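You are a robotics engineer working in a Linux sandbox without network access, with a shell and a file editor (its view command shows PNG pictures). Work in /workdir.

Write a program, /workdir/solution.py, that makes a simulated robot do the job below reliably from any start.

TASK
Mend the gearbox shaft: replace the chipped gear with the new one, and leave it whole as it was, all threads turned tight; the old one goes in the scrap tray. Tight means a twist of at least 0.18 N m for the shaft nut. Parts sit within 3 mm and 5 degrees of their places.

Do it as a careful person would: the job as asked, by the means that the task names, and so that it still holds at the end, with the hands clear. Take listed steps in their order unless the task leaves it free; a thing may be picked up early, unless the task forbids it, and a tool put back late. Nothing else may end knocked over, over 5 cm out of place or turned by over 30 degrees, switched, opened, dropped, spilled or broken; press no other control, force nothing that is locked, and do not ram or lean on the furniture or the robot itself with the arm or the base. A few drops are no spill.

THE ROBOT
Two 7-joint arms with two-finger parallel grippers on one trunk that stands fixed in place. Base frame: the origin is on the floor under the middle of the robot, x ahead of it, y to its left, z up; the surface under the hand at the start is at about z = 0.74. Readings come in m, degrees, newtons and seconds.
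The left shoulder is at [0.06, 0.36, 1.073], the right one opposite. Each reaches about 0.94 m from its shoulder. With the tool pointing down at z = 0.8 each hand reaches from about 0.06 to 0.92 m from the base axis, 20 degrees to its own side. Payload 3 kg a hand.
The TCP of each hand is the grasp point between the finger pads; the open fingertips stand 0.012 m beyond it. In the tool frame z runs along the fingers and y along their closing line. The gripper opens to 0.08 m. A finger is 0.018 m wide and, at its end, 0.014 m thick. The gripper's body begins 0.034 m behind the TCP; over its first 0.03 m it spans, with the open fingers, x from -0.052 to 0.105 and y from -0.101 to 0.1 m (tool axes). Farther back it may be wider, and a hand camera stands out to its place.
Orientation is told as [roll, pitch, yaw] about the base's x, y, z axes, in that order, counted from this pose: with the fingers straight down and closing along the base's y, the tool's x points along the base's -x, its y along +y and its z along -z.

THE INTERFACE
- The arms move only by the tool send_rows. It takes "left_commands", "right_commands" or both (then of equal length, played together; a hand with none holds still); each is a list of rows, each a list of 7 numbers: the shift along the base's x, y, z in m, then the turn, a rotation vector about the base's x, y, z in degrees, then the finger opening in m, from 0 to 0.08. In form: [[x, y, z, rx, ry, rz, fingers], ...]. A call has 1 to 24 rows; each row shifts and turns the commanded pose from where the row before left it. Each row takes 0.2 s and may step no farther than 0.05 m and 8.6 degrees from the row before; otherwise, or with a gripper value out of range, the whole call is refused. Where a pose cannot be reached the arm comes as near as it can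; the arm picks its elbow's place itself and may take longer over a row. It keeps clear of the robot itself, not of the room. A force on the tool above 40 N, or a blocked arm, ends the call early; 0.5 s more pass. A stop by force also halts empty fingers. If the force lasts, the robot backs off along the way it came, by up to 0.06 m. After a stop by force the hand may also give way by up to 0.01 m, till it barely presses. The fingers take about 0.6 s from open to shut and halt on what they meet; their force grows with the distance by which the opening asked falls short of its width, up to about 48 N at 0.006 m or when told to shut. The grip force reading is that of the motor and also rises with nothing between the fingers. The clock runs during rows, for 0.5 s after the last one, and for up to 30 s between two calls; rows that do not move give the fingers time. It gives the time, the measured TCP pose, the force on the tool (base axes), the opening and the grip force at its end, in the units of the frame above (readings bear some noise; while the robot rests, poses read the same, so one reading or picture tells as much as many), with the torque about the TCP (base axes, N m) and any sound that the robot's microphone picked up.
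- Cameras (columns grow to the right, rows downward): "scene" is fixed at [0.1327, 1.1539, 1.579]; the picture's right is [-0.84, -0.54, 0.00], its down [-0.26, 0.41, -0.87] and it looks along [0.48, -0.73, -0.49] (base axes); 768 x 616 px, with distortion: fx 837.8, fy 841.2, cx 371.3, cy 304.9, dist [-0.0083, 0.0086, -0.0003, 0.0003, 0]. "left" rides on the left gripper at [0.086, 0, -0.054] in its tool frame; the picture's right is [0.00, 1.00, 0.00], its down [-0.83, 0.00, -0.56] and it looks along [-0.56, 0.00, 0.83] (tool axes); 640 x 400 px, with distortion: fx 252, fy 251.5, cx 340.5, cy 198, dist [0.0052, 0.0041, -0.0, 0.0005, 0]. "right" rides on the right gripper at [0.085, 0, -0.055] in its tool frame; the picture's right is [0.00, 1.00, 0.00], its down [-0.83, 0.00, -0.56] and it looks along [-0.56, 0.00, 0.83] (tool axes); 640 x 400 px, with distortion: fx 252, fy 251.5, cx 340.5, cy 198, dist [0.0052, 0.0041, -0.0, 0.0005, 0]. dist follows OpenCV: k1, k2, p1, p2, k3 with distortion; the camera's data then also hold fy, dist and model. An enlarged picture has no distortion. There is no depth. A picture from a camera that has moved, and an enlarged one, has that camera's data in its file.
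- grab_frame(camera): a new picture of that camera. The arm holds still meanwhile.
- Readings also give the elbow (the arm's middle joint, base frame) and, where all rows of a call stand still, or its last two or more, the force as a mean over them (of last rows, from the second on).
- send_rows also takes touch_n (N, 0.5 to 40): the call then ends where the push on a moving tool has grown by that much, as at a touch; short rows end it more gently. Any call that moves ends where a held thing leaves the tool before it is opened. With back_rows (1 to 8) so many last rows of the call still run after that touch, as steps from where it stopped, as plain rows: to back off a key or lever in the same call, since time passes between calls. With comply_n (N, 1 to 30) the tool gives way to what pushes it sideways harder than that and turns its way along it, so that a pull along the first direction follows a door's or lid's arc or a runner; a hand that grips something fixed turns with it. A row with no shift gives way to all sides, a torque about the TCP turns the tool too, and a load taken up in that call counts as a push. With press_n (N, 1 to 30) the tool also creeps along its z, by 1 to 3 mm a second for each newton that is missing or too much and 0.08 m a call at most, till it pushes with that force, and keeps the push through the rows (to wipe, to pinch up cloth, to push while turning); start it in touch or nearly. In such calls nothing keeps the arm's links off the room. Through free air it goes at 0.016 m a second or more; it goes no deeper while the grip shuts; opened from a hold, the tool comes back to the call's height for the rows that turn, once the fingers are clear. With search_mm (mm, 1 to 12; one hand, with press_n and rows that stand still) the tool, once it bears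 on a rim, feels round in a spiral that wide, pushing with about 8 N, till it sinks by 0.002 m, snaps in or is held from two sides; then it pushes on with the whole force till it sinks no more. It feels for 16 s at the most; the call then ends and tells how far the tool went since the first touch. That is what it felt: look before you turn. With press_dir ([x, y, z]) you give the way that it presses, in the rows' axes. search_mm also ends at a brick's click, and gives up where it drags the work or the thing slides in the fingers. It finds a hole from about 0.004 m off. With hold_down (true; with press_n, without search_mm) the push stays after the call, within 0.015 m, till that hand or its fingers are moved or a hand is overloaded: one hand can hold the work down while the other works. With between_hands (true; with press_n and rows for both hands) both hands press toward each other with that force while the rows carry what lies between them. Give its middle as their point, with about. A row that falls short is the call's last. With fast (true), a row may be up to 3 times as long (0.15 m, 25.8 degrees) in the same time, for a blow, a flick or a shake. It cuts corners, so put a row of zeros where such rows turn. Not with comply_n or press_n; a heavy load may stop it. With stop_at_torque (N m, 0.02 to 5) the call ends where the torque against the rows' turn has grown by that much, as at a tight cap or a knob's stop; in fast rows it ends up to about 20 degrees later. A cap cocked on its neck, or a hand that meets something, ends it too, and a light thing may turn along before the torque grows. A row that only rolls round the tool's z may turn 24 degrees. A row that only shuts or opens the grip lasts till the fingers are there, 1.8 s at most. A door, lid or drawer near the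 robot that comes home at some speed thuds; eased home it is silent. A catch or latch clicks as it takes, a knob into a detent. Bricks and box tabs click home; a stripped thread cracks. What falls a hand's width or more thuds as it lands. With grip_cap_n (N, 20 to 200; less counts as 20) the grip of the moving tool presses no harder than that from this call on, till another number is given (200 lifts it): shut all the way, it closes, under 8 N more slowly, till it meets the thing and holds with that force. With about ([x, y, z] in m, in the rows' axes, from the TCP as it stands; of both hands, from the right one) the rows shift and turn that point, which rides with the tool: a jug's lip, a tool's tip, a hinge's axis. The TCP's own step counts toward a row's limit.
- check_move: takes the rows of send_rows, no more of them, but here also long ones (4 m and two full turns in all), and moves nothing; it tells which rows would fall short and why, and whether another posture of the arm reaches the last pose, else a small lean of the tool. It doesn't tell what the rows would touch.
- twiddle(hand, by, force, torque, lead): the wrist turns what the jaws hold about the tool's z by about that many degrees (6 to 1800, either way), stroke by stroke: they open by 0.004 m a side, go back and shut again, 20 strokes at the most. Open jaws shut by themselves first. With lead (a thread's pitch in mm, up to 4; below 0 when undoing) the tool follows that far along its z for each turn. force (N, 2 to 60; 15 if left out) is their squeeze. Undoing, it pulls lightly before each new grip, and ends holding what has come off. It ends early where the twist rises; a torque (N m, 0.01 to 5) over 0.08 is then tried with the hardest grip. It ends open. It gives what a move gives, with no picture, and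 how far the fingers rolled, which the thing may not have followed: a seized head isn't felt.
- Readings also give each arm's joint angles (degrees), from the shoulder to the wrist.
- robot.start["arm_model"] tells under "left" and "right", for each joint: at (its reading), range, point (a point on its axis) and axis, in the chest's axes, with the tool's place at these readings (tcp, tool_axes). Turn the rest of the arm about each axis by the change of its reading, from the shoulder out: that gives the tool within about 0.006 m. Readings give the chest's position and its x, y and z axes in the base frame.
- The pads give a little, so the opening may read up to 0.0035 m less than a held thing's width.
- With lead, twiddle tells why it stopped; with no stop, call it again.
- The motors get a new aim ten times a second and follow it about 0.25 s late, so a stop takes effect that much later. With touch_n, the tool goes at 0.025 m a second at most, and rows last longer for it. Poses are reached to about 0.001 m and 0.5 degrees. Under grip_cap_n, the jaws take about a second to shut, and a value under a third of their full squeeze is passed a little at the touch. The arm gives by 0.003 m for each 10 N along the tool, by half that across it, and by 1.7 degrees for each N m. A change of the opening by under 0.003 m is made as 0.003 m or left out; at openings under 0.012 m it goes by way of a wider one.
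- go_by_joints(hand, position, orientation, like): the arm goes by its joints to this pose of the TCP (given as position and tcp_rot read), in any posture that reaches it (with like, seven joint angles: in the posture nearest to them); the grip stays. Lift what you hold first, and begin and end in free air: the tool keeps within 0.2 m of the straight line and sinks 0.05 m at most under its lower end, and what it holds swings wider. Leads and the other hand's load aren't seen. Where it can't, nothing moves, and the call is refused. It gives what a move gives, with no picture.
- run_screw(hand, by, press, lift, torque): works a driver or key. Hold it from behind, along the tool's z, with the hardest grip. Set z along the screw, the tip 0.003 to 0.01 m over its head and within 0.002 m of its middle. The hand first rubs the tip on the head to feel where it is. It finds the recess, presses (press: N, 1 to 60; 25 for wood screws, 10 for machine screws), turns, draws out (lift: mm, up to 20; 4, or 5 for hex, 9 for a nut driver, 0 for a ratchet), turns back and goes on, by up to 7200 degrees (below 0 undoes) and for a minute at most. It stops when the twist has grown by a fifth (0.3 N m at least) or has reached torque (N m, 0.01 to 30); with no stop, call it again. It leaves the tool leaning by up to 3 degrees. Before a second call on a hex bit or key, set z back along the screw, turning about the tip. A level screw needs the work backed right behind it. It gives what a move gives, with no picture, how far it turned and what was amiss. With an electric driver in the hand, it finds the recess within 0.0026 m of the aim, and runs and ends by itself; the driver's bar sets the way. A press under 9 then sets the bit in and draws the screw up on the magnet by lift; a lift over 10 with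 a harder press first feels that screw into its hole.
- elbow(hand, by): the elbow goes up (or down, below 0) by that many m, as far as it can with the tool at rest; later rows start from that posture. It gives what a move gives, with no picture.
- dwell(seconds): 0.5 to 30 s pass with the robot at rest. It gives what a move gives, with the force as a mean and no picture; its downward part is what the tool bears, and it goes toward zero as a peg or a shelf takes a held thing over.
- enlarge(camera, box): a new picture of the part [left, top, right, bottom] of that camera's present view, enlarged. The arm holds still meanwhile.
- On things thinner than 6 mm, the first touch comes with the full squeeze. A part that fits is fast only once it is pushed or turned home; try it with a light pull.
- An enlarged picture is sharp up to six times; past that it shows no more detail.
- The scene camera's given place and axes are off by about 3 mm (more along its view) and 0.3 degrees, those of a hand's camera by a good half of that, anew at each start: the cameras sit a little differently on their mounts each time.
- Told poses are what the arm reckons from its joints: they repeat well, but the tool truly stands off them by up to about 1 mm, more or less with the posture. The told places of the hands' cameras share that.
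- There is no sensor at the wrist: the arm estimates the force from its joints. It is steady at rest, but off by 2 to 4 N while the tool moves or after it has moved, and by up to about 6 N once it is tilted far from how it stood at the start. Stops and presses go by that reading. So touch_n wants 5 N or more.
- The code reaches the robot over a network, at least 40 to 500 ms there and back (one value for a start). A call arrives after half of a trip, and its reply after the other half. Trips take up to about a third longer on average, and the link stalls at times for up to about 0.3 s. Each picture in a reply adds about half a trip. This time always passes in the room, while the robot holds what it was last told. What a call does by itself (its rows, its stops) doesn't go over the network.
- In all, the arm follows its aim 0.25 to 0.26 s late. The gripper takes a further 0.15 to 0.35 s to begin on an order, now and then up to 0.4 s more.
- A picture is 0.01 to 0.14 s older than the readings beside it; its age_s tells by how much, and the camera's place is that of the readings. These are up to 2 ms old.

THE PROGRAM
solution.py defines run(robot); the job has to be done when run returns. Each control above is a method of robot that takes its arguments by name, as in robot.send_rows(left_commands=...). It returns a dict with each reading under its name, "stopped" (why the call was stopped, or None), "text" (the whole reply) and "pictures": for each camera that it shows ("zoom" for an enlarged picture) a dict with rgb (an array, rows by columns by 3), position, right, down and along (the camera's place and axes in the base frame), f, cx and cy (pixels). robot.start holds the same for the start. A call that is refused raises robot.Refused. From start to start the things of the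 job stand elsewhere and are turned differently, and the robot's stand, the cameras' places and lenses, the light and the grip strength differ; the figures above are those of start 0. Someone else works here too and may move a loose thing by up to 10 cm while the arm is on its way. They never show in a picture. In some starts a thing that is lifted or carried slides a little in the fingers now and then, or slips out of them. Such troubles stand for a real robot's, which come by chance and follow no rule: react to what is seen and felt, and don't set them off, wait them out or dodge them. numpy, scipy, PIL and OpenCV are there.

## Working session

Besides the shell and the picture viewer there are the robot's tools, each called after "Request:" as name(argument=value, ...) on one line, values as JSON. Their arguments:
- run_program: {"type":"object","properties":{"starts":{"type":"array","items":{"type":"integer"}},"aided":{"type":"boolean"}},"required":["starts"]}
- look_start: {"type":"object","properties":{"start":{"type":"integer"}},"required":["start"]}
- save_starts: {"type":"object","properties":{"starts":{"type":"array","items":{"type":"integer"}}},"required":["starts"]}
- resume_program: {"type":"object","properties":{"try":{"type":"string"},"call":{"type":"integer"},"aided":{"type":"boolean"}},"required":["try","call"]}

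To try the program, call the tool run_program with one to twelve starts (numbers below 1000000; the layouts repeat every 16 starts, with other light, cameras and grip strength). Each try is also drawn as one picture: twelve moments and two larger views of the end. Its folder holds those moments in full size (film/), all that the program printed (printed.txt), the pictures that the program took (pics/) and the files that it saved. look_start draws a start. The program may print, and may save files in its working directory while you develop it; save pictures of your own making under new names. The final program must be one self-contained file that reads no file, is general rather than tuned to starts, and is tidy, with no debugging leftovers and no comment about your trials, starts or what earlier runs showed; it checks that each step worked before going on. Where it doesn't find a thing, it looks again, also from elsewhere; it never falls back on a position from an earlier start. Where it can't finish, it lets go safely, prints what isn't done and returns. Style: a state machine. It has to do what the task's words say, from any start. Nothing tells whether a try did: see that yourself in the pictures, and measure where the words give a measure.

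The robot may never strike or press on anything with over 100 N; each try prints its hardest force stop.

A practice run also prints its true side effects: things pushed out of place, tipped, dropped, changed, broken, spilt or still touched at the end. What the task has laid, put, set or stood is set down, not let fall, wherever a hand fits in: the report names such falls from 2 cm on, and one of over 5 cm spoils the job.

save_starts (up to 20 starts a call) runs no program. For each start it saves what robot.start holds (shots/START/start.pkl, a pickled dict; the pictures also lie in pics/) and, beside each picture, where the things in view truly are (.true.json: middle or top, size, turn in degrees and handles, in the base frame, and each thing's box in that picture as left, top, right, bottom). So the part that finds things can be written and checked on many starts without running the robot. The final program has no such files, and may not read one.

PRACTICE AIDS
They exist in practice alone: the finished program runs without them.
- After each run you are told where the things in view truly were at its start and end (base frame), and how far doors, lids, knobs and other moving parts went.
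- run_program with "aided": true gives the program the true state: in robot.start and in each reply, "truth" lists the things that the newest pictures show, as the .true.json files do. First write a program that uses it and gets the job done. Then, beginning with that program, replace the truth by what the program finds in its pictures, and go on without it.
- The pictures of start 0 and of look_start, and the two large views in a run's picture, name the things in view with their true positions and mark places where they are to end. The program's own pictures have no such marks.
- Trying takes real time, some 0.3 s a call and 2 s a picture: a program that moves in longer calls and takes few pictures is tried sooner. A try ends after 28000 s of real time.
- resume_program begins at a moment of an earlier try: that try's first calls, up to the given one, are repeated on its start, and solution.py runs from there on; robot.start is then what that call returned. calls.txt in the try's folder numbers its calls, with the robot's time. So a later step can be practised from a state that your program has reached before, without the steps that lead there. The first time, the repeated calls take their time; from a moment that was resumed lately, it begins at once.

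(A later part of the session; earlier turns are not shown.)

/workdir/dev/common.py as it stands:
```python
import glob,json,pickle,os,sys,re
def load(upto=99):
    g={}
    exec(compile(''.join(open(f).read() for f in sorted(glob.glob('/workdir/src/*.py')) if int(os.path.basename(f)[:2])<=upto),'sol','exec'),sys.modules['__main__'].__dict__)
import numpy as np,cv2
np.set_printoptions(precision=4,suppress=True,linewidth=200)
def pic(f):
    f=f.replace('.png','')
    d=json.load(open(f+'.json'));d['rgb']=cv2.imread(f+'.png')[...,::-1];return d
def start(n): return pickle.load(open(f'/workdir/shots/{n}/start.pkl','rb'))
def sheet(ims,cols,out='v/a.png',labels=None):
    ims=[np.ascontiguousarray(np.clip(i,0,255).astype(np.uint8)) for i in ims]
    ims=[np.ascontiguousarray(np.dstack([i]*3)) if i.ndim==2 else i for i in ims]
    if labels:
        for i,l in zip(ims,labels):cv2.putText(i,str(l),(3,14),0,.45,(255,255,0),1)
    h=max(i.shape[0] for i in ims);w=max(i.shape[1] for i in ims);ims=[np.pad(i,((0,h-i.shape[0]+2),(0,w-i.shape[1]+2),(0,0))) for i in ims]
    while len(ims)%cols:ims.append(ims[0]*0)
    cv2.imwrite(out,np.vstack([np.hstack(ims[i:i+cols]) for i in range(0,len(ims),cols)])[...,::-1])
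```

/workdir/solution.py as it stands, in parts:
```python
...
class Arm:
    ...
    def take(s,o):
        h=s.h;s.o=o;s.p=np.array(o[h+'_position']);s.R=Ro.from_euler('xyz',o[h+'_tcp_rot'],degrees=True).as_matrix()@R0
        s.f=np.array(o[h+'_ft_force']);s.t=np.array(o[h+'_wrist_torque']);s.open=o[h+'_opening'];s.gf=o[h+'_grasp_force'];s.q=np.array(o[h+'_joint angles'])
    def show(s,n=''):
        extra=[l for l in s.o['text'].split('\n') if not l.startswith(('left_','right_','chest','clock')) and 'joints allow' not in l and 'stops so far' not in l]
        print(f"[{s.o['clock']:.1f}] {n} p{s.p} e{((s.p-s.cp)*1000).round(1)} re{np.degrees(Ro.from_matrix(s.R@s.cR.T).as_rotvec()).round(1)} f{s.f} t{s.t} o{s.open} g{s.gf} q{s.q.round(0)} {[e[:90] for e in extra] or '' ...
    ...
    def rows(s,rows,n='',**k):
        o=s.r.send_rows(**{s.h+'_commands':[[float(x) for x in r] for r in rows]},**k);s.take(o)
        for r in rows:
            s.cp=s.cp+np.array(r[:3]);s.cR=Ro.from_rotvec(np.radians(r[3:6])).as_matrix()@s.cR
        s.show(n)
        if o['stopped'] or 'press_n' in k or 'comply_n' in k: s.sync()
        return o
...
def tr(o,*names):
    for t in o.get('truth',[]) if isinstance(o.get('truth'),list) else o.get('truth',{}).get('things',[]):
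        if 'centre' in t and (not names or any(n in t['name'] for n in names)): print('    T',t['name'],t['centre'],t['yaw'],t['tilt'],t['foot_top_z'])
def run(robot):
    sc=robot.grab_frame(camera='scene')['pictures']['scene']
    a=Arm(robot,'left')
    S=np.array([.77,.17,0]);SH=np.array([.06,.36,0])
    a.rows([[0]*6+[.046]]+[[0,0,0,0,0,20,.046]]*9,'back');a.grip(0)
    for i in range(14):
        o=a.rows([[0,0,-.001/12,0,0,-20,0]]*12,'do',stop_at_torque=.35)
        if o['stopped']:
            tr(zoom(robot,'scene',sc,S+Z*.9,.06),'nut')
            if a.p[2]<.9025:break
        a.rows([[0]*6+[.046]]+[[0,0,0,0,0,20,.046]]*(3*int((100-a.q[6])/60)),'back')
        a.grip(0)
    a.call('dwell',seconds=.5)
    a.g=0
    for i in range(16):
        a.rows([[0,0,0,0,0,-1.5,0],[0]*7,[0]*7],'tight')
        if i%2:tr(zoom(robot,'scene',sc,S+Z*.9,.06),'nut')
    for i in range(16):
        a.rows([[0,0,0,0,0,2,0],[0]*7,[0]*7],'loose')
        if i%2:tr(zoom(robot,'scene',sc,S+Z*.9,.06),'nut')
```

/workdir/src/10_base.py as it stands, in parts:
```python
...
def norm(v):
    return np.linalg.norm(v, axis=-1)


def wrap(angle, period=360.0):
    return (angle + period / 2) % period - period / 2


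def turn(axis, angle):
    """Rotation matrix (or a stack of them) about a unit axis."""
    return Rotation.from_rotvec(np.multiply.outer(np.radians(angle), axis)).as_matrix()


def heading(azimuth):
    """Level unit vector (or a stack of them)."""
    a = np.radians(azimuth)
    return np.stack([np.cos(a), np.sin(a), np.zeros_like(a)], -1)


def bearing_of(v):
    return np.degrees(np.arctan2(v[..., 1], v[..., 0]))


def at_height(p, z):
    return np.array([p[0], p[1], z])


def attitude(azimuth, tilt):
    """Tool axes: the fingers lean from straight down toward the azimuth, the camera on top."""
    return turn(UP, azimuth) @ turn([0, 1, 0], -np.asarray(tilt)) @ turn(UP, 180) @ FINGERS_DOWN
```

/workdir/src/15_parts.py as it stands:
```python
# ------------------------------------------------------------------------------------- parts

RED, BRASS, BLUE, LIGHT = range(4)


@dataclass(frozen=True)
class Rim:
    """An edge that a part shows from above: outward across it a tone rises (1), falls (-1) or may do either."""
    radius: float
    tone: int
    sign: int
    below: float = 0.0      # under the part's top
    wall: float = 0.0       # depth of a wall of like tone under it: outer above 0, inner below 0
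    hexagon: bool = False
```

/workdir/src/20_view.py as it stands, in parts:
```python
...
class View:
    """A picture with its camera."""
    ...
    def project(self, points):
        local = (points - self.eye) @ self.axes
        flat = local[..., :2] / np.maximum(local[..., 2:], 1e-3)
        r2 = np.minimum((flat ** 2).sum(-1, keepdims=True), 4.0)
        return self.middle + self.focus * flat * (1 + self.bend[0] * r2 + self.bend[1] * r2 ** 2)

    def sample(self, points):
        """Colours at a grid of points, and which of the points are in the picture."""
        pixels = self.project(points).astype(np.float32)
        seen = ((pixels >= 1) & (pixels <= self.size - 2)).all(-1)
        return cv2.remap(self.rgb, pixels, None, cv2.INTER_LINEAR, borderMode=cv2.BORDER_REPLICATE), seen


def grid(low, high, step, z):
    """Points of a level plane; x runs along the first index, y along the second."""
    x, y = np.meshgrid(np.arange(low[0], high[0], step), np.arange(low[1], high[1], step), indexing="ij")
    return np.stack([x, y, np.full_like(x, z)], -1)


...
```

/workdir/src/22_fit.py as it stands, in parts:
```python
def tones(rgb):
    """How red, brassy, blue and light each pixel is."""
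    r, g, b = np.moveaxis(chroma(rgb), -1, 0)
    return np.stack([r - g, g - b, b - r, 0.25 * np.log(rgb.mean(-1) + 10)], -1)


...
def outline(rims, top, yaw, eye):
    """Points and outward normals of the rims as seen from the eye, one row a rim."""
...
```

View /workdir/v/b.png

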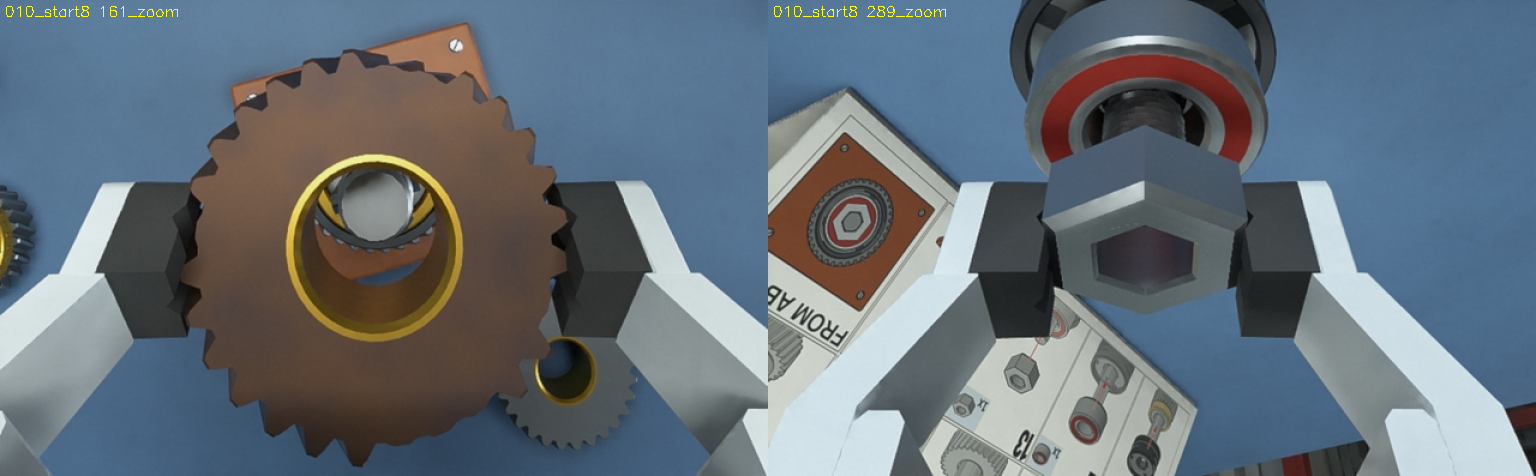

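```bash
cd /workdir; grep -E "undo|pull|back" runs/005_start8/printed.txt | cut -c1-190 | tail -12; grep -E " do | tight|dwell" runs/013_start8/printed.txt | cut -c1-200 | sed -n '6,17p'; grep -E "insert|search| set " runs/010_start8/printed.txt | cut -c1-330 | tail -6; cut -c1-200 runs/011_start8/printed.txt | head -14
```

```text
[42.4] undo p[0.77   0.17   0.9069] e[0.  0.  0.4] re[0.1 0.1 0.1] f[-1.6  3.1  2.5] t[-0.18 -0.08 -0.12] o0.0294 g35.3 q[ 47.  55. -47.  76.  41.  66. 116.] None [] []
[46.3] back p[0.7698 0.1692 0.9076] e[-0.2 -0.8  1.1] re[-0.1  0.2 -0.3] f[1.1 1.7 2.4] t[-0.14  0.1  -0.12] o0.0455 g0.0 q[  14.   43.    2.   78.   -1.   58. -165.] None [] []
[51.3] undo p[0.7699 0.1698 0.9078] e[-0.1 -0.2  0.1] re[ 0.1 -0.  -0. ] f[1.1 2.  0.5] t[-0.24  0.19 -0.18] o0.0297 g34.5 q[ 46.  54. -46.  76.  39.  66. 116.] None [] []
[55.4] back p[0.7702 0.1692 0.9087] e[ 0.2 -0.8  1. ] re[ 0.1 -0.  -0.6] f[1.3 1.6 0.4] t[-0.04  0.1  -0.18] o0.0455 g0.1 q[  13.   43.    3.   78.   -2.   58. -164.] None [] []
[60.4] undo p[0.7703 0.1698 0.9096] e[ 0.3 -0.2  0.6] re[ 0.2 -0.1  0.2] f[0.2 0.4 1.4] t[ 0.08  0.07 -0.14] o0.0294 g34.8 q[ 47.  54. -48.  76.  41.  66. 116.] None [] []
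[64.7] back p[0.7704 0.17   0.9099] e[0.4 0.  0.9] re[ 0.1  0.2 -0.3] f[-0.2  2.7  0.5] t[-0.14  0.02 -0.08] o0.0455 g0.0 q[  13.   43.    2.   78.   -2.   59. -164.] None [] []
[69.7] undo p[0.77   0.1698 0.9109] e[ 0.  -0.2  0.7] re[ 0.2 -0.1  0.3] f[0.7 0.7 0.8] t[-0.04  0.14 -0.19] o0.0297 g35.0 q[ 47.  54. -48.  76.  41.  67. 116.] None [] []
[73.8] back p[0.7707 0.17   0.9113] e[0.7 0.  1.1] re[ 0.1  0.2 -0.4] f[-0.7  2.   1.8] t[-0.09  0.01 -0.08] o0.0455 g0.0 q[  13.   43.    2.   78.   -2.   59. -164.] None [] []
[78.8] undo p[0.7701 0.1697 0.9118] e[ 0.1 -0.3  0.3] re[0.1 0.1 0.2] f[ 0.5  2.6 -1.5] t[-0.13  0.05 -0.22] o0.0294 g34.9 q[ 47.  54. -47.  76.  40.  67. 116.] None [] []
[82.9] back p[0.7706 0.1698 0.912 ] e[ 0.6 -0.2  0.5] re[ 0.1  0.2 -0.2] f[-1.4  0.3  1.9] t[ 0.02 -0.04 -0.3 ] o0.0455 g0.0 q[  13.   43.    2.   78.   -2.   59. -164.] None [] []
[88.0] undo p[0.7707 0.1697 0.9139] e[ 0.7 -0.3  1.2] re[-0.1 -0.1  0.1] f[-0.3  2.2 -0.8] t[-0.19  0.08 -0.14] o0.0297 g34.7 q[ 47.  54. -48.  76.  41.  67. 116.] None [] []
[89.3] pull p[0.7704 0.1702 0.9166] e[0.4 0.2 0.9] re[-0.1 -0.1  0.1] f[-1.4  2.7  0.8] t[-0.22 -0.09 -0.17] o0.0297 g35.1 q[ 47.  54. -48.  76.  41.  67. 116.] None [] []
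[490.5] do p[0.7709 0.1701 0.9002] e[ 0.7  0.3 -1.5] re[ 0.  -0.1 -0.1] f[3.2 1.  0.2] t[ 0.32 -0.01 -0.07] o0.0297 g34.6 q[ -15.   53.   43.   77.  -37.   64. -186.] 
[498.2] do p[0.77   0.1712 0.9005] e[-0.2  1.4 -0.2] re[  0.2  -0.  155.2] f[-1.   3.   2.1] t[-0.09 -0.09  0.12] o0.0299 g34.8 q[  2.  45.  18.  78. -15.  59. -41.] ['stopped in row 6 (left hand): th
[499.6] dwell p[0.77   0.1712 0.9005] e[0. 0. 0.] re[-0.  -0.   0.1] f[-0.7  1.5  1.7] t[-0.06 -0.11  0.14] o0.0297 g35.0 q[  2.  45.  18.  78. -15.  59. -41.] 
[500.9] tight p[0.7699 0.1712 0.9005] e[-0.1  0.   0. ] re[-0.  -0.   1.1] f[0.  0.1 0.8] t[ 0.03 -0.06  0.71] o0.0299 g35.0 q[  2.  45.  18.  78. -15.  59. -41.] 
[502.2] tight p[0.7699 0.1716 0.9005] e[-0.1  0.4  0. ] re[-0.  0.  1.] f[-2.   1.   1.4] t[0.03 0.02 0.78] o0.0304 g35.0 q[  2.  45.  18.  78. -15.  59. -43.] 
[503.7] tight p[0.7697 0.1718 0.9006] e[-0.3  0.6  0.1] re[0.  0.  1.2] f[-4.5  2.4  1.8] t[-0.07 -0.13  0.78] o0.0306 g35.1 q[  1.  45.  18.  78. -16.  59. -44.] 
[504.9] tight p[0.7696 0.1722 0.9006] e[-0.4  1.   0.1] re[0.1 0.  1. ] f[-5.7  1.8  3.3] t[-0.03 -0.18  0.66] o0.0311 g35.1 q[  1.  46.  19.  78. -16.  59. -45.] 
[506.4] tight p[0.7694 0.1727 0.9004] e[-0.6  1.5 -0.1] re[0.2 0.1 0.9] f[-5.2  4.9  3.8] t[-0.13 -0.22  0.6 ] o0.0313 g35.2 q[  1.  45.  19.  78. -16.  59. -47.] 
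[507.7] tight p[0.7693 0.1731 0.9004] e[-0.7  1.9 -0.1] re[0.2 0.1 1. ] f[-6.5  4.9  1.5] t[-0.09 -0.33  0.65] o0.0315 g34.8 q[  1.  46.  19.  78. -16.  59. -48.] 
[509.2] tight p[0.7695 0.1735 0.9006] e[-0.5  2.3  0.1] re[0.3 0.1 1.1] f[-4.9  5.7  1.1] t[-0.15 -0.14  0.65] o0.032 g34.5 q[  1.  46.  19.  78. -16.  59. -50.] 
[510.4] tight p[0.7695 0.174  0.9006] e[-0.5  2.8  0.1] re[0.2 0.1 0.7] f[-8.6  9.3  2.8] t[-0.28 -0.37  0.67] o0.0322 g34.8 q[  0.  46.  20.  78. -17.  59. -51.] 
[511.9] tight p[0.7694 0.1742 0.9004] e[-0.6  3.  -0.1] re[0.1 0.  0.8] f[-5.7  9.7  1.2] t[-0.23 -0.01  0.7 ] o0.0324 g34.0 q[  0.  46.  20.  79. -17.  59. -53.] 
[284.2] insert p[0.7666 0.1707 0.8411] e[ 0.5 -0.3  5.6] re[-0.1 -0.2  0.1] f[ 0.2 -1.6  6.3] t[0.2  0.16 0.18] o0.0301 g35.5 q[  16.   46.   -2.  109.   -3.  -20. -176.] ['stops so far: 1']
[310.8] insert p[0.7667 0.1713 0.8537] e[0.6 0.3 3.8] re[-0.   0.1  0. ] f[ 0.5  0.7 -1.3] t[ 0.15  0.14 -0.09] o0.0506 g35.7 q[  14.   44.    1.  110.    1.  -18. -181.] ['stops so far: 1', 'stopped in row 24 (left hand): the force on the tool changed by as much as was asked; the ']
[316.1] search p[0.7664 0.1711 0.8537] e[-0.3 -0.2  0. ] re[-0.1 -0.4 -0.7] f[ 1.2 -0.9  2. ] t[ 0.27  0.21 -0.02] o0.0506 g35.2 q[  14.   44.    1.  110.   -1.  -19. -180.] ['the left tool went since the first touch: [-0.0005, 0.0001, 0.0]', 'stops so far: 1', 'stopped in row 10 (left hand): it sank and bears again, or is held 
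[340.6] insert p[0.7664 0.1711 0.8732] e[0.3 0.1 7.2] re[-0.2 -0.2  0.1] f[-0.7  0.9  1.2] t[ 0.08  0.05 -0.08] o0.0582 g35.1 q[  15.   40.   -1.  110.   -6.  -10. -174.] ['stops so far: 1', 'stopped in row 20 (left hand): the force on the tool changed by as much as was asked; the ']
[365.0] insert p[0.7666 0.171  0.9017] e[ 0.5 -0.  15.7] re[-0.1  0.1 -0. ] f[1.1 2.6 1. ] t[-0.13  0.37 -0.25] o0.0451 g35.5 q[  14.   36.   -0.  111.   -8.   -7. -173.] ['stops so far: 1', 'stopped in row 12 (left hand): the force on the tool changed by as much as was asked; the ']
[371.2] search p[0.7657 0.1713 0.9003] e[-0.9  0.3 -1.4] re[-0.2 -1.2 -0.6] f[1.4 1.8 1.3] t[-0.03  0.12 -0.17] o0.0451 g34.9 q[  14.   36.   -0.  111.   -9.   -9. -172.] ['the left tool went since the first touch: [-0.001, 0.0003, -0.0013]', 'stops so far: 1', 'stopped in row 10 (left hand): it sank and bears again, or is held 
[366.5] push p[0.7665 0.1711 0.9017] e[0.  0.  1.5] re[0. 0. 0.] f[0.3 2.9 2.9] t[-0.14  0.36 -0.25] o0.0451 g34.5 q[  14.   36.   -0.  111.   -8.   -7. -173.] ['stops so far: 1']
[367.8] push p[0.7665 0.1711 0.9016] e[0.  0.  2.9] re[-0.1 -0.2  0. ] f[-0.2  3.2  6.4] t[-0.15  0.35 -0.25] o0.0451 g34.9 q[  14.   36.   -0.  111.   -8.   -7. -173.] ['stops so far: 1']
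[369.0] push p[0.7665 0.1711 0.9016] e[0.  0.  4.4] re[-0.  -0.3  0.1] f[-0.6  3.3  7.9] t[-0.13  0.34 -0.25] o0.0451 g34.9 q[  14.   36.   -0.  111.   -8.   -7. -173.] ['stops so far: 1']
[370.3] push p[0.7664 0.1711 0.9016] e[-0.1  0.   5.9] re[-0.  -0.4  0.1] f[-1.4  3.7 10.9] t[-0.15  0.33 -0.26] o0.0451 g35.1 q[  14.   36.   -0.  111.   -8.   -7. -173.] ['stops so far: 1']
[371.5] push p[0.7665 0.1711 0.9013] e[0.  0.  7.1] re[-0.1 -0.5  0. ] f[-1.5  3.6 11.9] t[-0.13  0.33 -0.23] o0.0451 g34.9 q[  14.   36.   -0.  111.   -8.   -7. -173.] ['stops so far: 1']
[372.8] push p[0.7664 0.1711 0.9012] e[-0.1  0.   8.5] re[-0.1 -0.5  0.1] f[-2.1  3.9 13.6] t[-0.14  0.35 -0.26] o0.0451 g34.6 q[  14.   36.   -0.  111.   -8.   -8. -173.] ['stops so far: 1']
[374.0] push p[0.7664 0.1712 0.9006] e[-0.1  0.1  9.4] re[-0.1 -0.6  0.1] f[-2.6  3.7 15.3] t[-0.1   0.32 -0.23] o0.0451 g35.2 q[  14.   36.   -0.  111.   -8.   -8. -173.] ['stops so far: 1']
[375.3] push p[0.7663 0.171  0.8997] e[-0.2 -0.1 10. ] re[-0.2 -0.7  0.1] f[-1.9  4.3 16.4] t[-0.15  0.35 -0.29] o0.0451 g34.4 q[  14.   36.   -0.  111.   -8.   -8. -173.] ['stops so far: 1']
[376.6] push p[0.7663 0.171  0.8996] e[-0.2 -0.1 11.4] re[-0.2 -0.7  0.1] f[-2.2  4.3 17.3] t[-0.15  0.35 -0.29] o0.0451 g34.9 q[  14.   36.   -0.  111.   -8.   -8. -173.] ['stops so far: 1']
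[377.9] push p[0.7663 0.1711 0.8989] e[-0.2  0.  12.2] re[-0.2 -0.7  0.1] f[-2.7  4.5 19.2] t[-0.15  0.38 -0.28] o0.0451 g35.1 q[  14.   36.   -0.  111.   -8.   -8. -173.] ['stops so far: 1']
[379.1] push p[0.7663 0.1712 0.8974] e[-0.2  0.1 12.2] re[-0.2 -0.8  0. ] f[-3.   5.4 18.9] t[-0.2   0.33 -0.34] o0.0451 g34.5 q[  14.   37.   -1.  111.   -8.   -8. -173.] ['stops so far: 1']
    T ball bearing [0.77, 0.17, 0.886] -90.0 1 [0.878, 0.894]
[380.6] pull p[0.7663 0.1712 0.8974] e[-0.2  0.1 10.7] re[-0.1 -0.8  0.1] f[-2.5  5.2 17.5] t[-0.2   0.29 -0.34] o0.0451 g34.9 q[  14.   37.   -1.  111.   -8.   -8. -173.] ['stops so far: 1']
[381.9] pull p[0.7664 0.1712 0.8974] e[-0.1  0.1  9.2] re[-0.1 -0.7  0.2] f[-1.8  5.  14.4] t[-0.22  0.27 -0.36] o0.0451 g34.7 q[  14.   37.   -1.  111.   -8.   -8. -173.] ['stops so far: 1']
```

```bash
cd /workdir; cat >> src/15_parts.py <<'E'
@dataclass(eq=False)
class Part:
    name: str
    width: float            # between the jaws
    height: float
    seat: float             # of its top over the table when it is on the shaft
    tips: float             # of the fingertips over its foot when it is gripped
    rims: tuple
    place: str = "shaft"    # or "hand", "table", "tray", "unknown"
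    top: np.ndarray = None
    yaw: float = 0.0

    @property
    def gape(self):
        return min(0.08, self.width + 0.02)

    def grip_offset(self, azimuth, tilt):
        """From the middle of the part's top to the TCP."""
        lean = np.radians(tilt)
        rise = self.tips - self.height + 0.012 * np.cos(lean) + 0.009 * np.sin(lean)
        return np.multiply.outer(rise, UP) - 0.006 * np.sin(lean)[..., None] * heading(azimuth)


def make_parts():
    """The parts in the order in which they come off, and the new gear."""
    bush = Rim(0.01338, BRASS, -1)
    return [
        Part("shaft nut", 0.030, 0.013, 0.161, 0.0017,
             (Rim(0.0132, LIGHT, 0, hexagon=True), Rim(0.015, LIGHT, 0, 0.0012, hexagon=True),
              Rim(0.00805, LIGHT, 0, hexagon=True))),
        Part("ball bearing", 0.047, 0.015, 0.147, 0.003, (Rim(0.02025, RED, -1), Rim(0.0152, RED, 1))),
        Part("synchro hub", 0.059, 0.018, 0.135, 0.003,
             (Rim(0.0257, LIGHT, -1, 0.001, -0.002), Rim(0.0126, LIGHT, 1, 0.003))),
        Part("small gear", 0.053, 0.0222, 0.120, 0.002, (bush, Rim(0.02465, BRASS, -1, 0.0005, 0.007))),
        Part("spacer", 0.032, 0.014, 0.098, 0.002,
             (Rim(0.016, LIGHT, 1, 0.0005, 0.013), Rim(0.0116, LIGHT, -1, 0.001, -0.012))),
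        Part("chipped gear", 0.060, 0.0223, 0.0837, 0.0066, (Rim(0.0138, BRASS, -1),)),
        Part("new gear", 0.060, 0.0223, 0.0837, 0.0066, (bush,), place="unknown"),
    ]


E
cat > src/30_kin.py <<'E'
# ---------------------------------------------------------------------------------- planning

class Kinematics:
    """One arm's joints and the room that its links take, for many poses at once."""

    def __init__(self, start, hand):
        model, chest = start["arm_model"][hand], np.array(start["chest position"])
        self.side = 1 if hand == "left" else -1
        self.zero = np.array(model["at"])
        self.low, self.high = np.array(model["range"]).T + [[3], [-3]]
        self.low[3] = 38    # the elbow stays a little bent
        self.points = np.array(model["point"]) + chest
        self.axes = np.array(model["axis"]) / norm(np.array(model["axis"]))[:, None]
        self.tcp, self.tool = np.array(model["tcp"]) + chest, np.array(model["tool_axes"]).T
        self.shoulder = self.points[0]
        self.links, self.centres, self.radii = (np.array(column) for column in zip(*self.hull()))

    def hull(self):
        """Balls that cover forearm, wrist and gripper body: link, centre, radius."""
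        wrist, along = self.points[5], self.tool[:, 2]
        inward = -self.side * self.axes[5]
        back = self.axes[4] * np.sign(self.axes[4] @ (self.points[3] - wrist))
        last = self.tcp - 0.207 * along
        balls = [(3, self.points[3], 0.1), (5, wrist, 0.055), (5, (wrist + last) / 2, 0.055),
                 (5, last + 0.012 * along, 0.052), (5, last - 0.035 * along, 0.052)]
        balls += [(4, wrist + a * inward + b * back, r) for a, b, r in (
            (0.05, 0, 0.056), (0.08, 0, 0.053), (0.085, 0.05, 0.04), (0.08, 0.1, 0.036),
            (0.06, 0.15, 0.04), (0.02, 0.2, 0.06), (0, 0.26, 0.06))]
        body = [((0, 0, -0.125), 0.046), ((0, 0, -0.155), 0.046), ((0, 0.07, -0.125), 0.024),
                ((0, -0.07, -0.125), 0.024), ((0.093, 0, -0.064), 0.021), ((0.06, 0, -0.078), 0.012),
                ((-0.039, 0, -0.066), 0.019), ((-0.039, 0, -0.085), 0.019)]
        body += [((0, y, -0.053), 0.0195) for y in np.linspace(-0.085, 0.085, 9)]
        body += [((0, y, -0.08), 0.025) for y in np.linspace(-0.08, 0.08, 7)]
        return balls + [(6, self.tcp + self.tool @ centre, r) for centre, r in body]

    def bearing(self, position):
        return bearing_of(position - self.shoulder)

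    def reach(self, position):
        return norm((position - self.shoulder)[..., :2])

    def frames(self, joints):
        """How each link is turned and shifted from where the model has it."""
        turns, shifts = [np.tile(np.eye(3), (len(joints), 1, 1))], [np.zeros((len(joints), 3))]
        for point, axis, angle in zip(self.points, self.axes, (joints - self.zero).T):
            step = turn(axis, angle)
            shifts.append(shifts[-1] + np.einsum("nij,nj->ni", turns[-1], point - step @ point))
            turns.append(turns[-1] @ step)
        return np.stack(turns[1:], 1), np.stack(shifts[1:], 1)

    def solve(self, positions, attitudes, joints):
        """Postures near the given ones for these poses, and which poses are reached."""
        for _ in range(25):
            turns, shifts = self.frames(joints)
            tcp = turns[:, 6] @ self.tcp + shifts[:, 6]
            twist = Rotation.from_matrix(attitudes @ (turns[:, 6] @ self.tool).transpose(0, 2, 1)).as_rotvec()
            error = np.c_[positions - tcp, 0.2 * twist]
            axes = np.einsum("nkij,kj->nki", turns, self.axes)
            levers = tcp[:, None] - np.einsum("nkij,kj->nki", turns, self.points) - shifts
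            jacobian = np.concatenate([np.cross(axes, levers), 0.2 * axes], 2)
            for _ in range(2):
                damped = jacobian.transpose(0, 2, 1) @ jacobian + 1e-4 * np.eye(6)
                step = np.degrees(jacobian @ np.linalg.solve(damped, error[..., None]))[..., 0]
                at_end = (joints <= self.low) & (step < 0) | (joints >= self.high) & (step > 0)
                jacobian = jacobian * ~at_end[..., None]
            step *= 15 / np.maximum(abs(step).max(1, keepdims=True), 15)
            joints = np.clip(joints + step, self.low, self.high)
        return joints, norm(error) < 0.0005

    def room(self, positions, azimuths, tilts, opening, posts):
        """For each pose, the least gap to the posts (x, y, radius, top); -1 where it is out of reach."""
        attitudes, bearings = attitude(azimuths, tilts), self.bearing(positions)
        seeds = np.tile([0.0, 60, 0, 80, 0, 20, 0], (len(positions), 1))
        seeds[:, 0], seeds[:, 6] = -self.side * bearings, self.side * (azimuths - bearings) - 180
        fingers = np.array([(0, side * (opening / 2 + out), z, r) for side in (1, -1) for out, z, r in (
            (0.006, 0.003, 0.01), (0.01, -0.012, 0.012), (0.014, -0.026, 0.014))])
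        gap = self.gap(positions[:, None] + fingers[:, :3] @ attitudes.transpose(0, 2, 1), fingers[:, 3], posts)
        joints, reached = self.solve(positions, attitudes, seeds)
        # The arm eases its last joint away from its end by swinging the elbow, so allow for both.
        eased = joints + np.clip(-152 - joints[:, 6:], 0, 25) * [0.2, 0, -0.5, 0, -0.9, 0, 1]
        for posture in joints, self.solve(positions, attitudes, eased)[0]:
            turns, shifts = self.frames(posture)
            balls = np.einsum("nkij,kj->nki", turns[:, self.links], self.centres) + shifts[:, self.links]
            gap = np.minimum(gap, self.gap(balls, self.radii, posts))
            gap = np.minimum(gap, (balls[..., 2] - self.radii - TABLE)[:, self.links < 6].min(1))
        return np.where(reached, gap, -1.0)

    @staticmethod
    def gap(balls, radii, posts):
        least = np.full(len(balls), 1.0)
        for x, y, radius, top in posts:
            aside = np.maximum(np.hypot(balls[..., 0] - x, balls[..., 1] - y) - radius, 0)
            least = np.minimum(least, (np.hypot(aside, np.maximum(balls[..., 2] - top, 0)) - radii).min(1))
        return least


E
cat > /tmp/t7.py <<'E'
import sys;sys.path.insert(0,'dev')
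from common import *;load()
import time
st=start(8);K={h:Kinematics(st,h) for h in('left','right')};new=make_parts()[-1]
for L,S,G in[(3,(.77,.17),(.875,.119)),(5,(.77,.17),(.882,.073)),(13,(.77,.17),(.864,.095)),(15,(.77,.17),(.825,.054)),(9,(.77,-.03),(.858,-.064))]:
  posts=[(*S,.008,.903),(*S,.012,.887),(*S,.03,.809),(*S,.036,.789)];G=np.r_[G,.7623]
  for h,k in K.items():
    if k.reach(G)>.89:continue
    d,t=[a.ravel() for a in np.meshgrid(np.arange(-20,61,10.),np.arange(0,43,3.))];az=k.bearing(G)+k.side*d
    for f in(0,1,-1):
      P=G+new.grip_offset(az,t) if f==0 else G-.002*UP-attitude(az,t)@[-.004,f*.047,.01]
      t0=time.time();c=k.room(P,az,t,.08,posts)
      print(L,h,f,[(float(c[i].round(3)),int(d[i]),int(t[i])) for i in np.argsort(-c)[:4]],round(time.time()-t0,2),'t42',c[t==42].max().round(3))
E
python /tmp/t7.py
```

```text
3 left 0 [(0.001, 30, 24), (-0.001, 30, 21), (-0.005, 20, 33), (-0.005, 30, 27)] 0.06 t42 -0.017
3 left 1 [(0.009, 50, 9), (0.007, 40, 12), (0.004, 30, 12), (0.004, 50, 12)] 0.05 t42 -0.009
3 left -1 [(0.019, 10, 27), (0.017, 10, 24), (0.015, 20, 30), (0.013, 30, 36)] 0.06 t42 0.006
5 left 0 [(0.017, 20, 30), (0.013, 20, 33), (0.009, 30, 33), (0.008, 10, 27)] 0.06 t42 0.003
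5 left 1 [(0.005, 30, 24), (0.003, 30, 21), (-0.002, 30, 27), (-0.005, 20, 39)] 0.05 t42 -0.006
5 left -1 [(0.042, 10, 33), (0.038, 10, 36), (0.036, 0, 27), (0.034, 10, 39)] 0.05 t42 0.033
13 left 0 [(0.009, 20, 21), (0.009, 20, 18), (0.003, 20, 24), (0.003, 10, 18)] 0.05 t42 -0.014
13 left 1 [(0.008, 40, 9), (0.008, 30, 12), (0.006, 30, 15), (0.003, 20, 12)] 0.06 t42 -0.01
13 left -1 [(0.034, 10, 21), (0.031, 0, 18), (0.03, 0, 21), (0.029, -10, 15)] 0.06 t42 0.014
15 left 0 [(0.034, -10, 9), (0.034, 0, 9), (0.032, -10, 12), (0.031, -20, 9)] 0.05 t42 0.025
15 left 1 [(0.02, 10, 9), (0.018, 10, 12), (0.014, 0, 12), (0.013, 10, 15)] 0.06 t42 -0.002
15 left -1 [(0.068, -20, 6), (0.064, -20, 9), (0.06, -20, 12), (0.059, -10, 9)] 0.06 t42 0.041
15 right 0 [(0.041, -20, 42), (0.04, -20, 39), (0.038, -20, 36), (0.036, -20, 33)] 0.05 t42 0.041
15 right 1 [(0.012, -20, 42), (0.011, -20, 39), (0.011, -20, 36), (0.011, -20, 33)] 0.05 t42 0.012
15 right -1 [(0.058, -10, 42), (0.057, -10, 39), (0.056, -10, 36), (0.055, -10, 33)] 0.05 t42 0.058
9 right 0 [(0.0, 10, 21), (-0.003, 10, 24), (-0.005, 0, 18), (-0.007, 10, 27)] 0.06 t42 -0.014
9 right 1 [(-0.019, -20, 15), (-0.021, -20, 18), (-0.022, -20, 42), (-0.022, -20, 24)] 0.06 t42 -0.022
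9 right -1 [(0.028, 30, 12), (0.026, 30, 15), (0.022, 20, 15), (0.022, 40, 12)] 0.06 t42 -0.004
```

```bash
cd /workdir; cat > src/24_table.py <<'E'
def hub_yaw(view, top):
    """The turn of the hub, from its three dark keys."""
    angles = np.arange(0, 360, 0.5)
    rgb, _ = view.sample(top - 0.003 * UP + heading(angles)[:, None] * np.linspace(0.0218, 0.0235, 5)[:, None])
    light = tones(rgb)[..., LIGHT].mean(1)
    dip = ndimage.uniform_filter1d(light, 60, mode="wrap") - ndimage.uniform_filter1d(light, 29, mode="wrap")
    return angles[dip.reshape(3, -1).sum(0).argmax()]


def plan_tones(view, points):
    """Tones at the points, with the camera's colour cast taken out by the table's blue."""
    rgb, seen = view.sample(points)
    blue = tones(rgb)[..., BLUE]
    if seen.sum() > 100 and np.percentile(blue[seen], 90) > 0.06:
        bare = seen & (blue > 0.75 * np.percentile(blue[seen], 90))
        rgb = rgb * np.float32([95, 126, 157] / np.median(rgb[bare], axis=0))
    return tones(rgb) * seen[..., None], seen


def find_tray(view, near):
    """The corners of the red tray's rim, if the picture shows it."""
    points = grid(near - 0.4, near + 0.4, 0.002, TABLE + 0.03)
    plan, _ = plan_tones(view, points)
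    red = ndimage.binary_closing((plan[..., RED] > 0.1) & (plan[..., BRASS] < 0.2 * plan[..., RED]), iterations=2)
    labels, count = ndimage.label(red)
    for label in 1 + np.argsort(-ndimage.sum(red, labels, np.arange(1, count + 1)))[:3]:
        box = cv2.minAreaRect(np.float32(points[labels == label][:, :2]))
        if 0.1 < min(box[1]) and max(box[1]) < 0.17 and (labels == label).sum() > 1500:
            return np.c_[cv2.boxPoints(box), np.full(4, TABLE + 0.03)]
    return None


class Table:
    """A plan of the table top, from several pictures."""
    STEP = 0.005

    def __init__(self, views):
        self.points = grid((0.4, -0.9), (1.1, 0.9), self.STEP, TABLE)
        plans, seen = (np.array(column) for column in zip(*(plan_tones(view, self.points) for view in views)))
        blue = (plans[..., BLUE] > 0.1) & (plans[..., LIGHT] > 1.03)
        labels, _ = ndimage.label(ndimage.binary_opening(blue.sum(0) >= 2, iterations=2))
        self.bare = labels == np.bincount(labels[labels > 0], minlength=2)[1:].argmax() + 1
        orange = (plans[..., RED] > 0.08) & (plans[..., BRASS] > 0.25 * plans[..., RED])
        self.orange = orange.sum(0) / np.maximum(seen.sum(0), 1)

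    def plates(self):
        """The likeliest places of the shaft's orange foot plate."""
        near, wide = (ndimage.uniform_filter(self.bare * 1.0, n) * n * n for n in (27, 39))
        score = ndimage.uniform_filter(self.orange, 23) * (wide - near)
        for _ in range(3):
            best = self.points.reshape(-1, 3)[score.argmax()]
            score[norm(self.points - best) < 0.08] = 0
            yield best

    def clear(self, centre, radius):
        """Take a thing off the plan that is known by itself; the table's edge stays where it is."""
        hull = cv2.fillConvexPoly(np.zeros(self.bare.shape), cv2.convexHull(np.argwhere(self.bare.T)), 1)
        self.bare |= (norm((self.points - centre)[..., :2]) < radius) & (hull > 0)

    def margin(self, places):
        """How far the bare table extends round each of the places."""
        extent = ndimage.distance_transform_edt(self.bare) * self.STEP
        return ndimage.map_coordinates(extent, (np.atleast_2d(places) - self.points[0, 0])[:, :2].T / self.STEP, order=1)

    def posts(self):
        """What else stands on the table, such as the leaflet, taken to rise steeply from its outline."""
        hidden = ~self.bare & np.maximum.accumulate(self.bare, axis=0)
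        depth = ndimage.distance_transform_edt(hidden)[::3, ::3] * self.STEP
        edge = (depth > 0.006) & (depth < 0.13)
        return [(x, y, 0.008, TABLE + 2.2 * d) for (x, y, _), d in zip(self.points[::3, ::3][edge], depth[edge])]


E
cat > src/35_arm.py <<'E'
# ------------------------------------------------------------------------------------ moving

class Setback(Exception):
    """A step did not work."""


class Arm:
    """One arm with its camera. Its aim is a position, an azimuth and a tilt; see attitude()."""
    CRUISE = TABLE + 0.2    # what the hand holds passes over the shaft

    def __init__(self, robot, hand):
        self.robot, self.hand = robot, hand
        self.model = Kinematics(robot.start, hand)
        self.side = self.model.side
        self.read(robot.start)
        self.aim, self.aim_axes = self.position, self.axes
        self.azimuth, self.tilt, self.jaws = 180.0 * self.side, 0.0, 0.08
        self.lens = View(robot.start["pictures"][hand])
        self.mount = self.axes.T @ (self.lens.eye - self.position), self.axes.T @ self.lens.axes
        self.mount_error = np.zeros(3)

    def read(self, reply):
        self.position = np.array(reply[f"{self.hand}_position"])
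        self.axes = Rotation.from_euler("xyz", reply[f"{self.hand}_tcp_rot"], degrees=True).as_matrix() @ FINGERS_DOWN
        self.force = np.array(reply[f"{self.hand}_ft_force"])
        self.twist = reply[f"{self.hand}_wrist_torque"][2]
        self.opening = reply[f"{self.hand}_opening"]

    def follow(self, path, **options):
        """Play waypoints (position, azimuth, tilt, jaws), one a row. False if the robot stopped short."""
        for first in range(0, len(path), 24):
            rows, leg = [], path[first:first + 24]
            for position, azimuth, tilt, jaws in leg:
                axes = attitude(azimuth, tilt)
                rotation = Rotation.from_matrix(axes @ self.aim_axes.T).as_rotvec(degrees=True)
                rows.append([float(v) for v in (*(position - self.aim), *rotation, jaws)])
                self.aim, self.aim_axes = position, axes
            reply = self.robot.send_rows(**{f"{self.hand}_commands": rows}, **options)
            self.read(reply)
            _, self.azimuth, self.tilt, self.jaws = leg[-1]
            if reply["stopped"] or "out of reach" in reply["text"]:
                self.take_stand(leg, plumb=reply["stopped"] and not np.any(np.array(rows)[:, :2]))
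                return False
        return True

    def take_stand(self, leg, plumb):
        """After a stop the next row starts from where the tool has got to."""
        if plumb and norm((self.position - self.aim)[:2]) < 0.002:
            self.aim = at_height(self.aim, self.position[2])
        else:
            self.aim = self.position
        if np.abs(self.axes - self.aim_axes).max() > 0.02:
            _, passed, self.tilt, _ = min(leg, key=lambda w: np.abs(attitude(w[1], w[2]) - self.axes).sum())
            self.azimuth = passed + wrap(bearing_of(self.axes[:, 0]) - passed)
            self.aim_axes = self.axes

    def move(self, position=None, azimuth=None, tilt=None, jaws=None, step=0.035, **options):
        """Go there in an arc about the shoulder."""
        def polar(p):
            return np.array([self.model.bearing(p), self.model.reach(p), p[2]])

        goal = [now if new is None else new for now, new in zip(
            (self.aim, self.azimuth, self.tilt, self.jaws), (position, azimuth, tilt, jaws))]
        start, end = np.r_[polar(self.aim), self.azimuth, self.tilt], np.r_[polar(goal[0]), goal[1:3]]
        count = int(max(norm(goal[0] - self.aim) / step, norm((end - start)[3:]) / 7)) + 1
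        path = [(at_height(self.model.shoulder + reach * heading(bearing), z), azimuth, tilt, goal[3])
                for bearing, reach, z, azimuth, tilt in np.linspace(start, end, count + 1)[1:]]
        if not np.any((goal[0] - self.aim)[:2]):
            path = [(at_height(self.aim, p[2]), *rest) for p, *rest in path]
        return self.follow(path, **options)

    def to_height(self, z, **options):
        return self.move(at_height(self.aim, z), **options)

    def travel(self, position, azimuth, tilt, jaws=None):
        """Rise clear of everything and go to the position, or to cruising height above it."""
        if self.aim[2] < self.CRUISE - 0.015 and not self.to_height(self.CRUISE):
            raise Setback("the hand could not rise")
        if not self.move(at_height(position, max(position[2], self.CRUISE)), azimuth, tilt, jaws):
            raise Setback("the arm did not get there")

    def feel_down(self, z, force=8, step=0.003):
        """Sink to the height or until something holds the tool up; returns how far above it that is."""
        stop = None
        while not self.to_height(z, step=step, touch_n=force):
            if self.position[2] < z + 0.006 or stop is not None and stop - self.position[2] < 0.001:
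                break
            stop = self.position[2]
        return self.position[2] - z

    def set_jaws(self, jaws, **options):
        """Open or shut the fingers, after taking off any push up or down."""
        easy = at_height(self.aim, self.position[2]) if abs(self.position[2] - self.aim[2]) > 0.001 else self.aim
        path = [] if easy is self.aim else [(easy, self.azimuth, self.tilt, self.jaws)]
        return self.follow(path + [(easy, self.azimuth, self.tilt, jaws)], **options)

    def roll(self, angle, rise, jaws):
        """Waypoints that set the jaws and then turn the upright tool about itself."""
        shares = np.linspace(0, 1, int(abs(angle) / 22) + 2)
        return [(self.aim + share * rise * UP, self.azimuth + share * angle, 0.0, jaws) for share in shares]

    def rest(self):
        place = at_height(self.model.shoulder + 0.46 * heading(15.0 * self.side), TABLE + 0.36)
        if norm(self.aim - place) > 0.01:
            self.travel(place, 45.0 * self.side, 0.0)

    def overlook(self, point):
        """Bring the camera high above a point of the table, looking straight down."""
        bearing, reach = self.model.bearing(point), np.clip(self.model.reach(point) - 0.04, 0.5, 0.78)
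        self.travel(at_height(self.model.shoulder + reach * heading(bearing), TABLE + 0.32), bearing, 34.0)

    def frame(self):
        return View(self.robot.grab_frame(camera=self.hand)["pictures"][self.hand], self.axes @ self.mount_error)

    def look(self, centre, radius):
        """An enlarged picture of a level circle."""
        self.lens.eye = self.position + self.axes @ (self.mount[0] + self.mount_error)
        self.lens.axes = self.axes @ self.mount[1]
        pixels = self.lens.project(centre + radius * heading(np.arange(0, 360, 15.0)))
        low = np.clip(pixels.min(0), 0, self.lens.size - 60)
        high = np.clip(pixels.max(0), low + 50, self.lens.size)
        reply = self.robot.enlarge(camera=self.hand, box=[int(v) for v in (*low, *high)])
        return View(reply["pictures"]["zoom"], self.axes @ self.mount_error)


E
cat > dev/hooks.py <<'E'


# ======================= development hooks =======================
import time as _time
np.set_printoptions(precision=4, suppress=True, linewidth=200)
_T = {}; _clock = [0.0]; _n = [0]; _log = open('log.txt', 'w')
def LOG(*a): print(f'[{_n[0]} {_clock[0]:.0f}]', *a, file=_log, flush=True)
class _Spy:
    def __init__(s, r): s.r = r; s.start = r.start; s.Refused = r.Refused; s.truth(r.start)
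    def truth(s, o):
        for t in o.get('truth') or []:
            if 'centre' in t and not (t['name'] in ('synchro hub', 'brass synchro ring') and .78 < t['centre'][2] < .81 and t['tilt'] == 0 and 'large gear' in _T and np.hypot(*(np.array(t['centre']) - _T['large gear']['centre'])[:2]) < .005):
                _T[t['name'].replace('black ', '')] = dict(t, n=_n[0])
    def __getattr__(s, name):
        def call(**k):
            o = getattr(s.r, name)(**k); _n[0] += 1; _clock[0] = o.get('clock', _clock[0])
            if name in ('enlarge', 'grab_frame'): s.truth(o)
            for h in ('left', 'right'):
                if h + '_commands' in k or k.get('hand') == h:
                    extra = [l[:130] for l in o['text'].split('\n') if not l.startswith(('left_', 'right_', 'chest', 'clock')) and 'joints allow' not in l and 'stops so far' not in l]
                    rows = np.array(k.get(h + '_commands', [[0] * 7]))
                    LOG('   .', h[0], len(rows), 'd', (rows[:, :3].sum(0) * 1000).round(1), rows[:, 5].sum().round(), 'p', np.array(o[h + '_position']), 'f', o[h + '_ft_force'], 'tz', o[h + '_wrist_torque'][2], 'o', o[h + '_opening'], o[h + '_grasp_force'], 'q', np.round(o[h + '_joint angles']).astype(int), *(['!!'] + extra if extra else []))
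            return o
        return call
_fit = fit_outline
_names = {p.rims: p.name for p in make_parts()}
def fit_outline(view, rims, top, *a, **k):
    s = _fit(view, rims, top, *a, **k); name = _names.get(tuple(rims), 'ball bearing' if rims[0].tone == RED else '?'); t = _T.get(name); e = ''
    if t and t['n'] == _n[0]: e = f"ERR {((s.top - [*t['centre'][:2], t['foot_top_z'][1]]) * 1000).round(1)} yaw {t['yaw']} tilt {t['tilt']}"
    LOG(' fit', name, s.top, 'moved', ((s.top - top) * 1000).round(1), f'yaw {s.yaw:.1f} sup {s.support:.2f}', e)
    return s
def _wrap(name):
    f = getattr(Job, name)
    def g(self, *a, **k):
        LOG('STATE', name, self.part.name if self.part else '')
        try: return f(self, *a, **k)
        except Setback as e: LOG('SETBACK', e); raise
        finally:
            if name == 'sight': LOG(' shaft', self.shaft, 'mount', self.main.mount_error * 1000, self.main.hand)
    setattr(Job, name, g)
for _s in Job.STATES: _wrap(_s)
_run = run
def run(robot):
    t = _time.time()
    try: _run(_Spy(robot))
    finally: print(f'calls {_n[0]} sim {_clock[0]:.0f} real {_time.time() - t:.0f}')
E
cat > build.sh <<'E'
#!/bin/bash
cd /workdir; cat src/*.py > solution.py; for f in "$@"; do cat dev/$f.py >> solution.py; done; python -m py_compile solution.py && wc -l solution.py
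E
chmod +x build.sh
cat > /tmp/t8.py <<'E'
import sys;sys.path.insert(0,'dev')
from common import *;load()
ims=[]
for n in sorted(map(int,os.listdir('shots'))):
    st=start(n);t=Table([View(p) for p in st['pictures'].values()]);tr=find_tray(View(st['pictures']['right']),np.array([.75,0,0]))
    print(n,[p[:2].round(3) for p in t.plates()][:1],None if tr is None else tr.mean(0).round(3),len(t.posts()))
    ims.append(np.dstack([t.orange*255,t.bare*100,t.bare*200])[::-1,::-1])
sheet(ims,5)
E
python /tmp/t8.py
```

```text
0 [array([0.765, 0.165])] [ 0.813 -0.129  0.77 ] 693
1 [array([0.775, 0.17 ])] [ 0.815 -0.129  0.77 ] 537
2 [array([0.775, 0.17 ])] [ 0.814 -0.13   0.77 ] 770
3 [array([0.765, 0.165])] [ 0.813 -0.129  0.77 ] 502
4 [array([0.78, 0.17])] [ 0.813 -0.127  0.77 ] 520
5 [array([0.78 , 0.175])] [ 0.811 -0.132  0.77 ] 527
6 [array([0.78, 0.17])] [ 0.816 -0.131  0.77 ] 561
7 [array([0.775, 0.165])] [ 0.812 -0.129  0.77 ] 745
8 [array([0.775, 0.165])] [ 0.809 -0.131  0.77 ] 455
9 [array([ 0.77, -0.03])] [ 0.654 -0.18   0.77 ] 717
10 [array([0.775, 0.165])] [ 0.812 -0.134  0.77 ] 594
11 [array([0.775, 0.165])] [ 0.814 -0.133  0.77 ] 666
12 [array([0.78, 0.17])] [ 0.816 -0.131  0.77 ] 616
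13 [array([0.775, 0.17 ])] [ 0.816 -0.131  0.77 ] 603
14 [array([0.82 , 0.115])] [ 0.812 -0.083  0.77 ] 597
15 [array([0.78 , 0.165])] [ 0.815 -0.128  0.77 ] 612
16 [array([0.77 , 0.175])] [ 0.809 -0.128  0.77 ] 608
17 [array([0.78 , 0.165])] [ 0.813 -0.132  0.77 ] 579
18 [array([0.78, 0.17])] [ 0.816 -0.129  0.77 ] 600
19 [array([0.765, 0.17 ])] [ 0.813 -0.131  0.77 ] 470
20 [array([0.775, 0.17 ])] [ 0.81 -0.13  0.77] 605
21 [array([0.775, 0.165])] [ 0.803 -0.13   0.77 ] 586
22 [array([0.77 , 0.165])] [ 0.815 -0.13   0.77 ] 634
25 [array([ 0.775, -0.03 ])] [ 0.653 -0.178  0.77 ] 660
28 [array([0.775, 0.17 ])] [ 0.816 -0.131  0.77 ] 512
29 [array([0.77 , 0.165])] [ 0.808 -0.131  0.77 ] 567
30 [array([0.83 , 0.125])] [ 0.812 -0.081  0.77 ] 529
1003 [array([0.775, 0.17 ])] [ 0.816 -0.13   0.77 ] 725
50009 [array([ 0.775, -0.035])] [ 0.651 -0.177  0.77 ] 639
777778 [array([0.77 , 0.165])] [ 0.815 -0.131  0.77 ] 669
```

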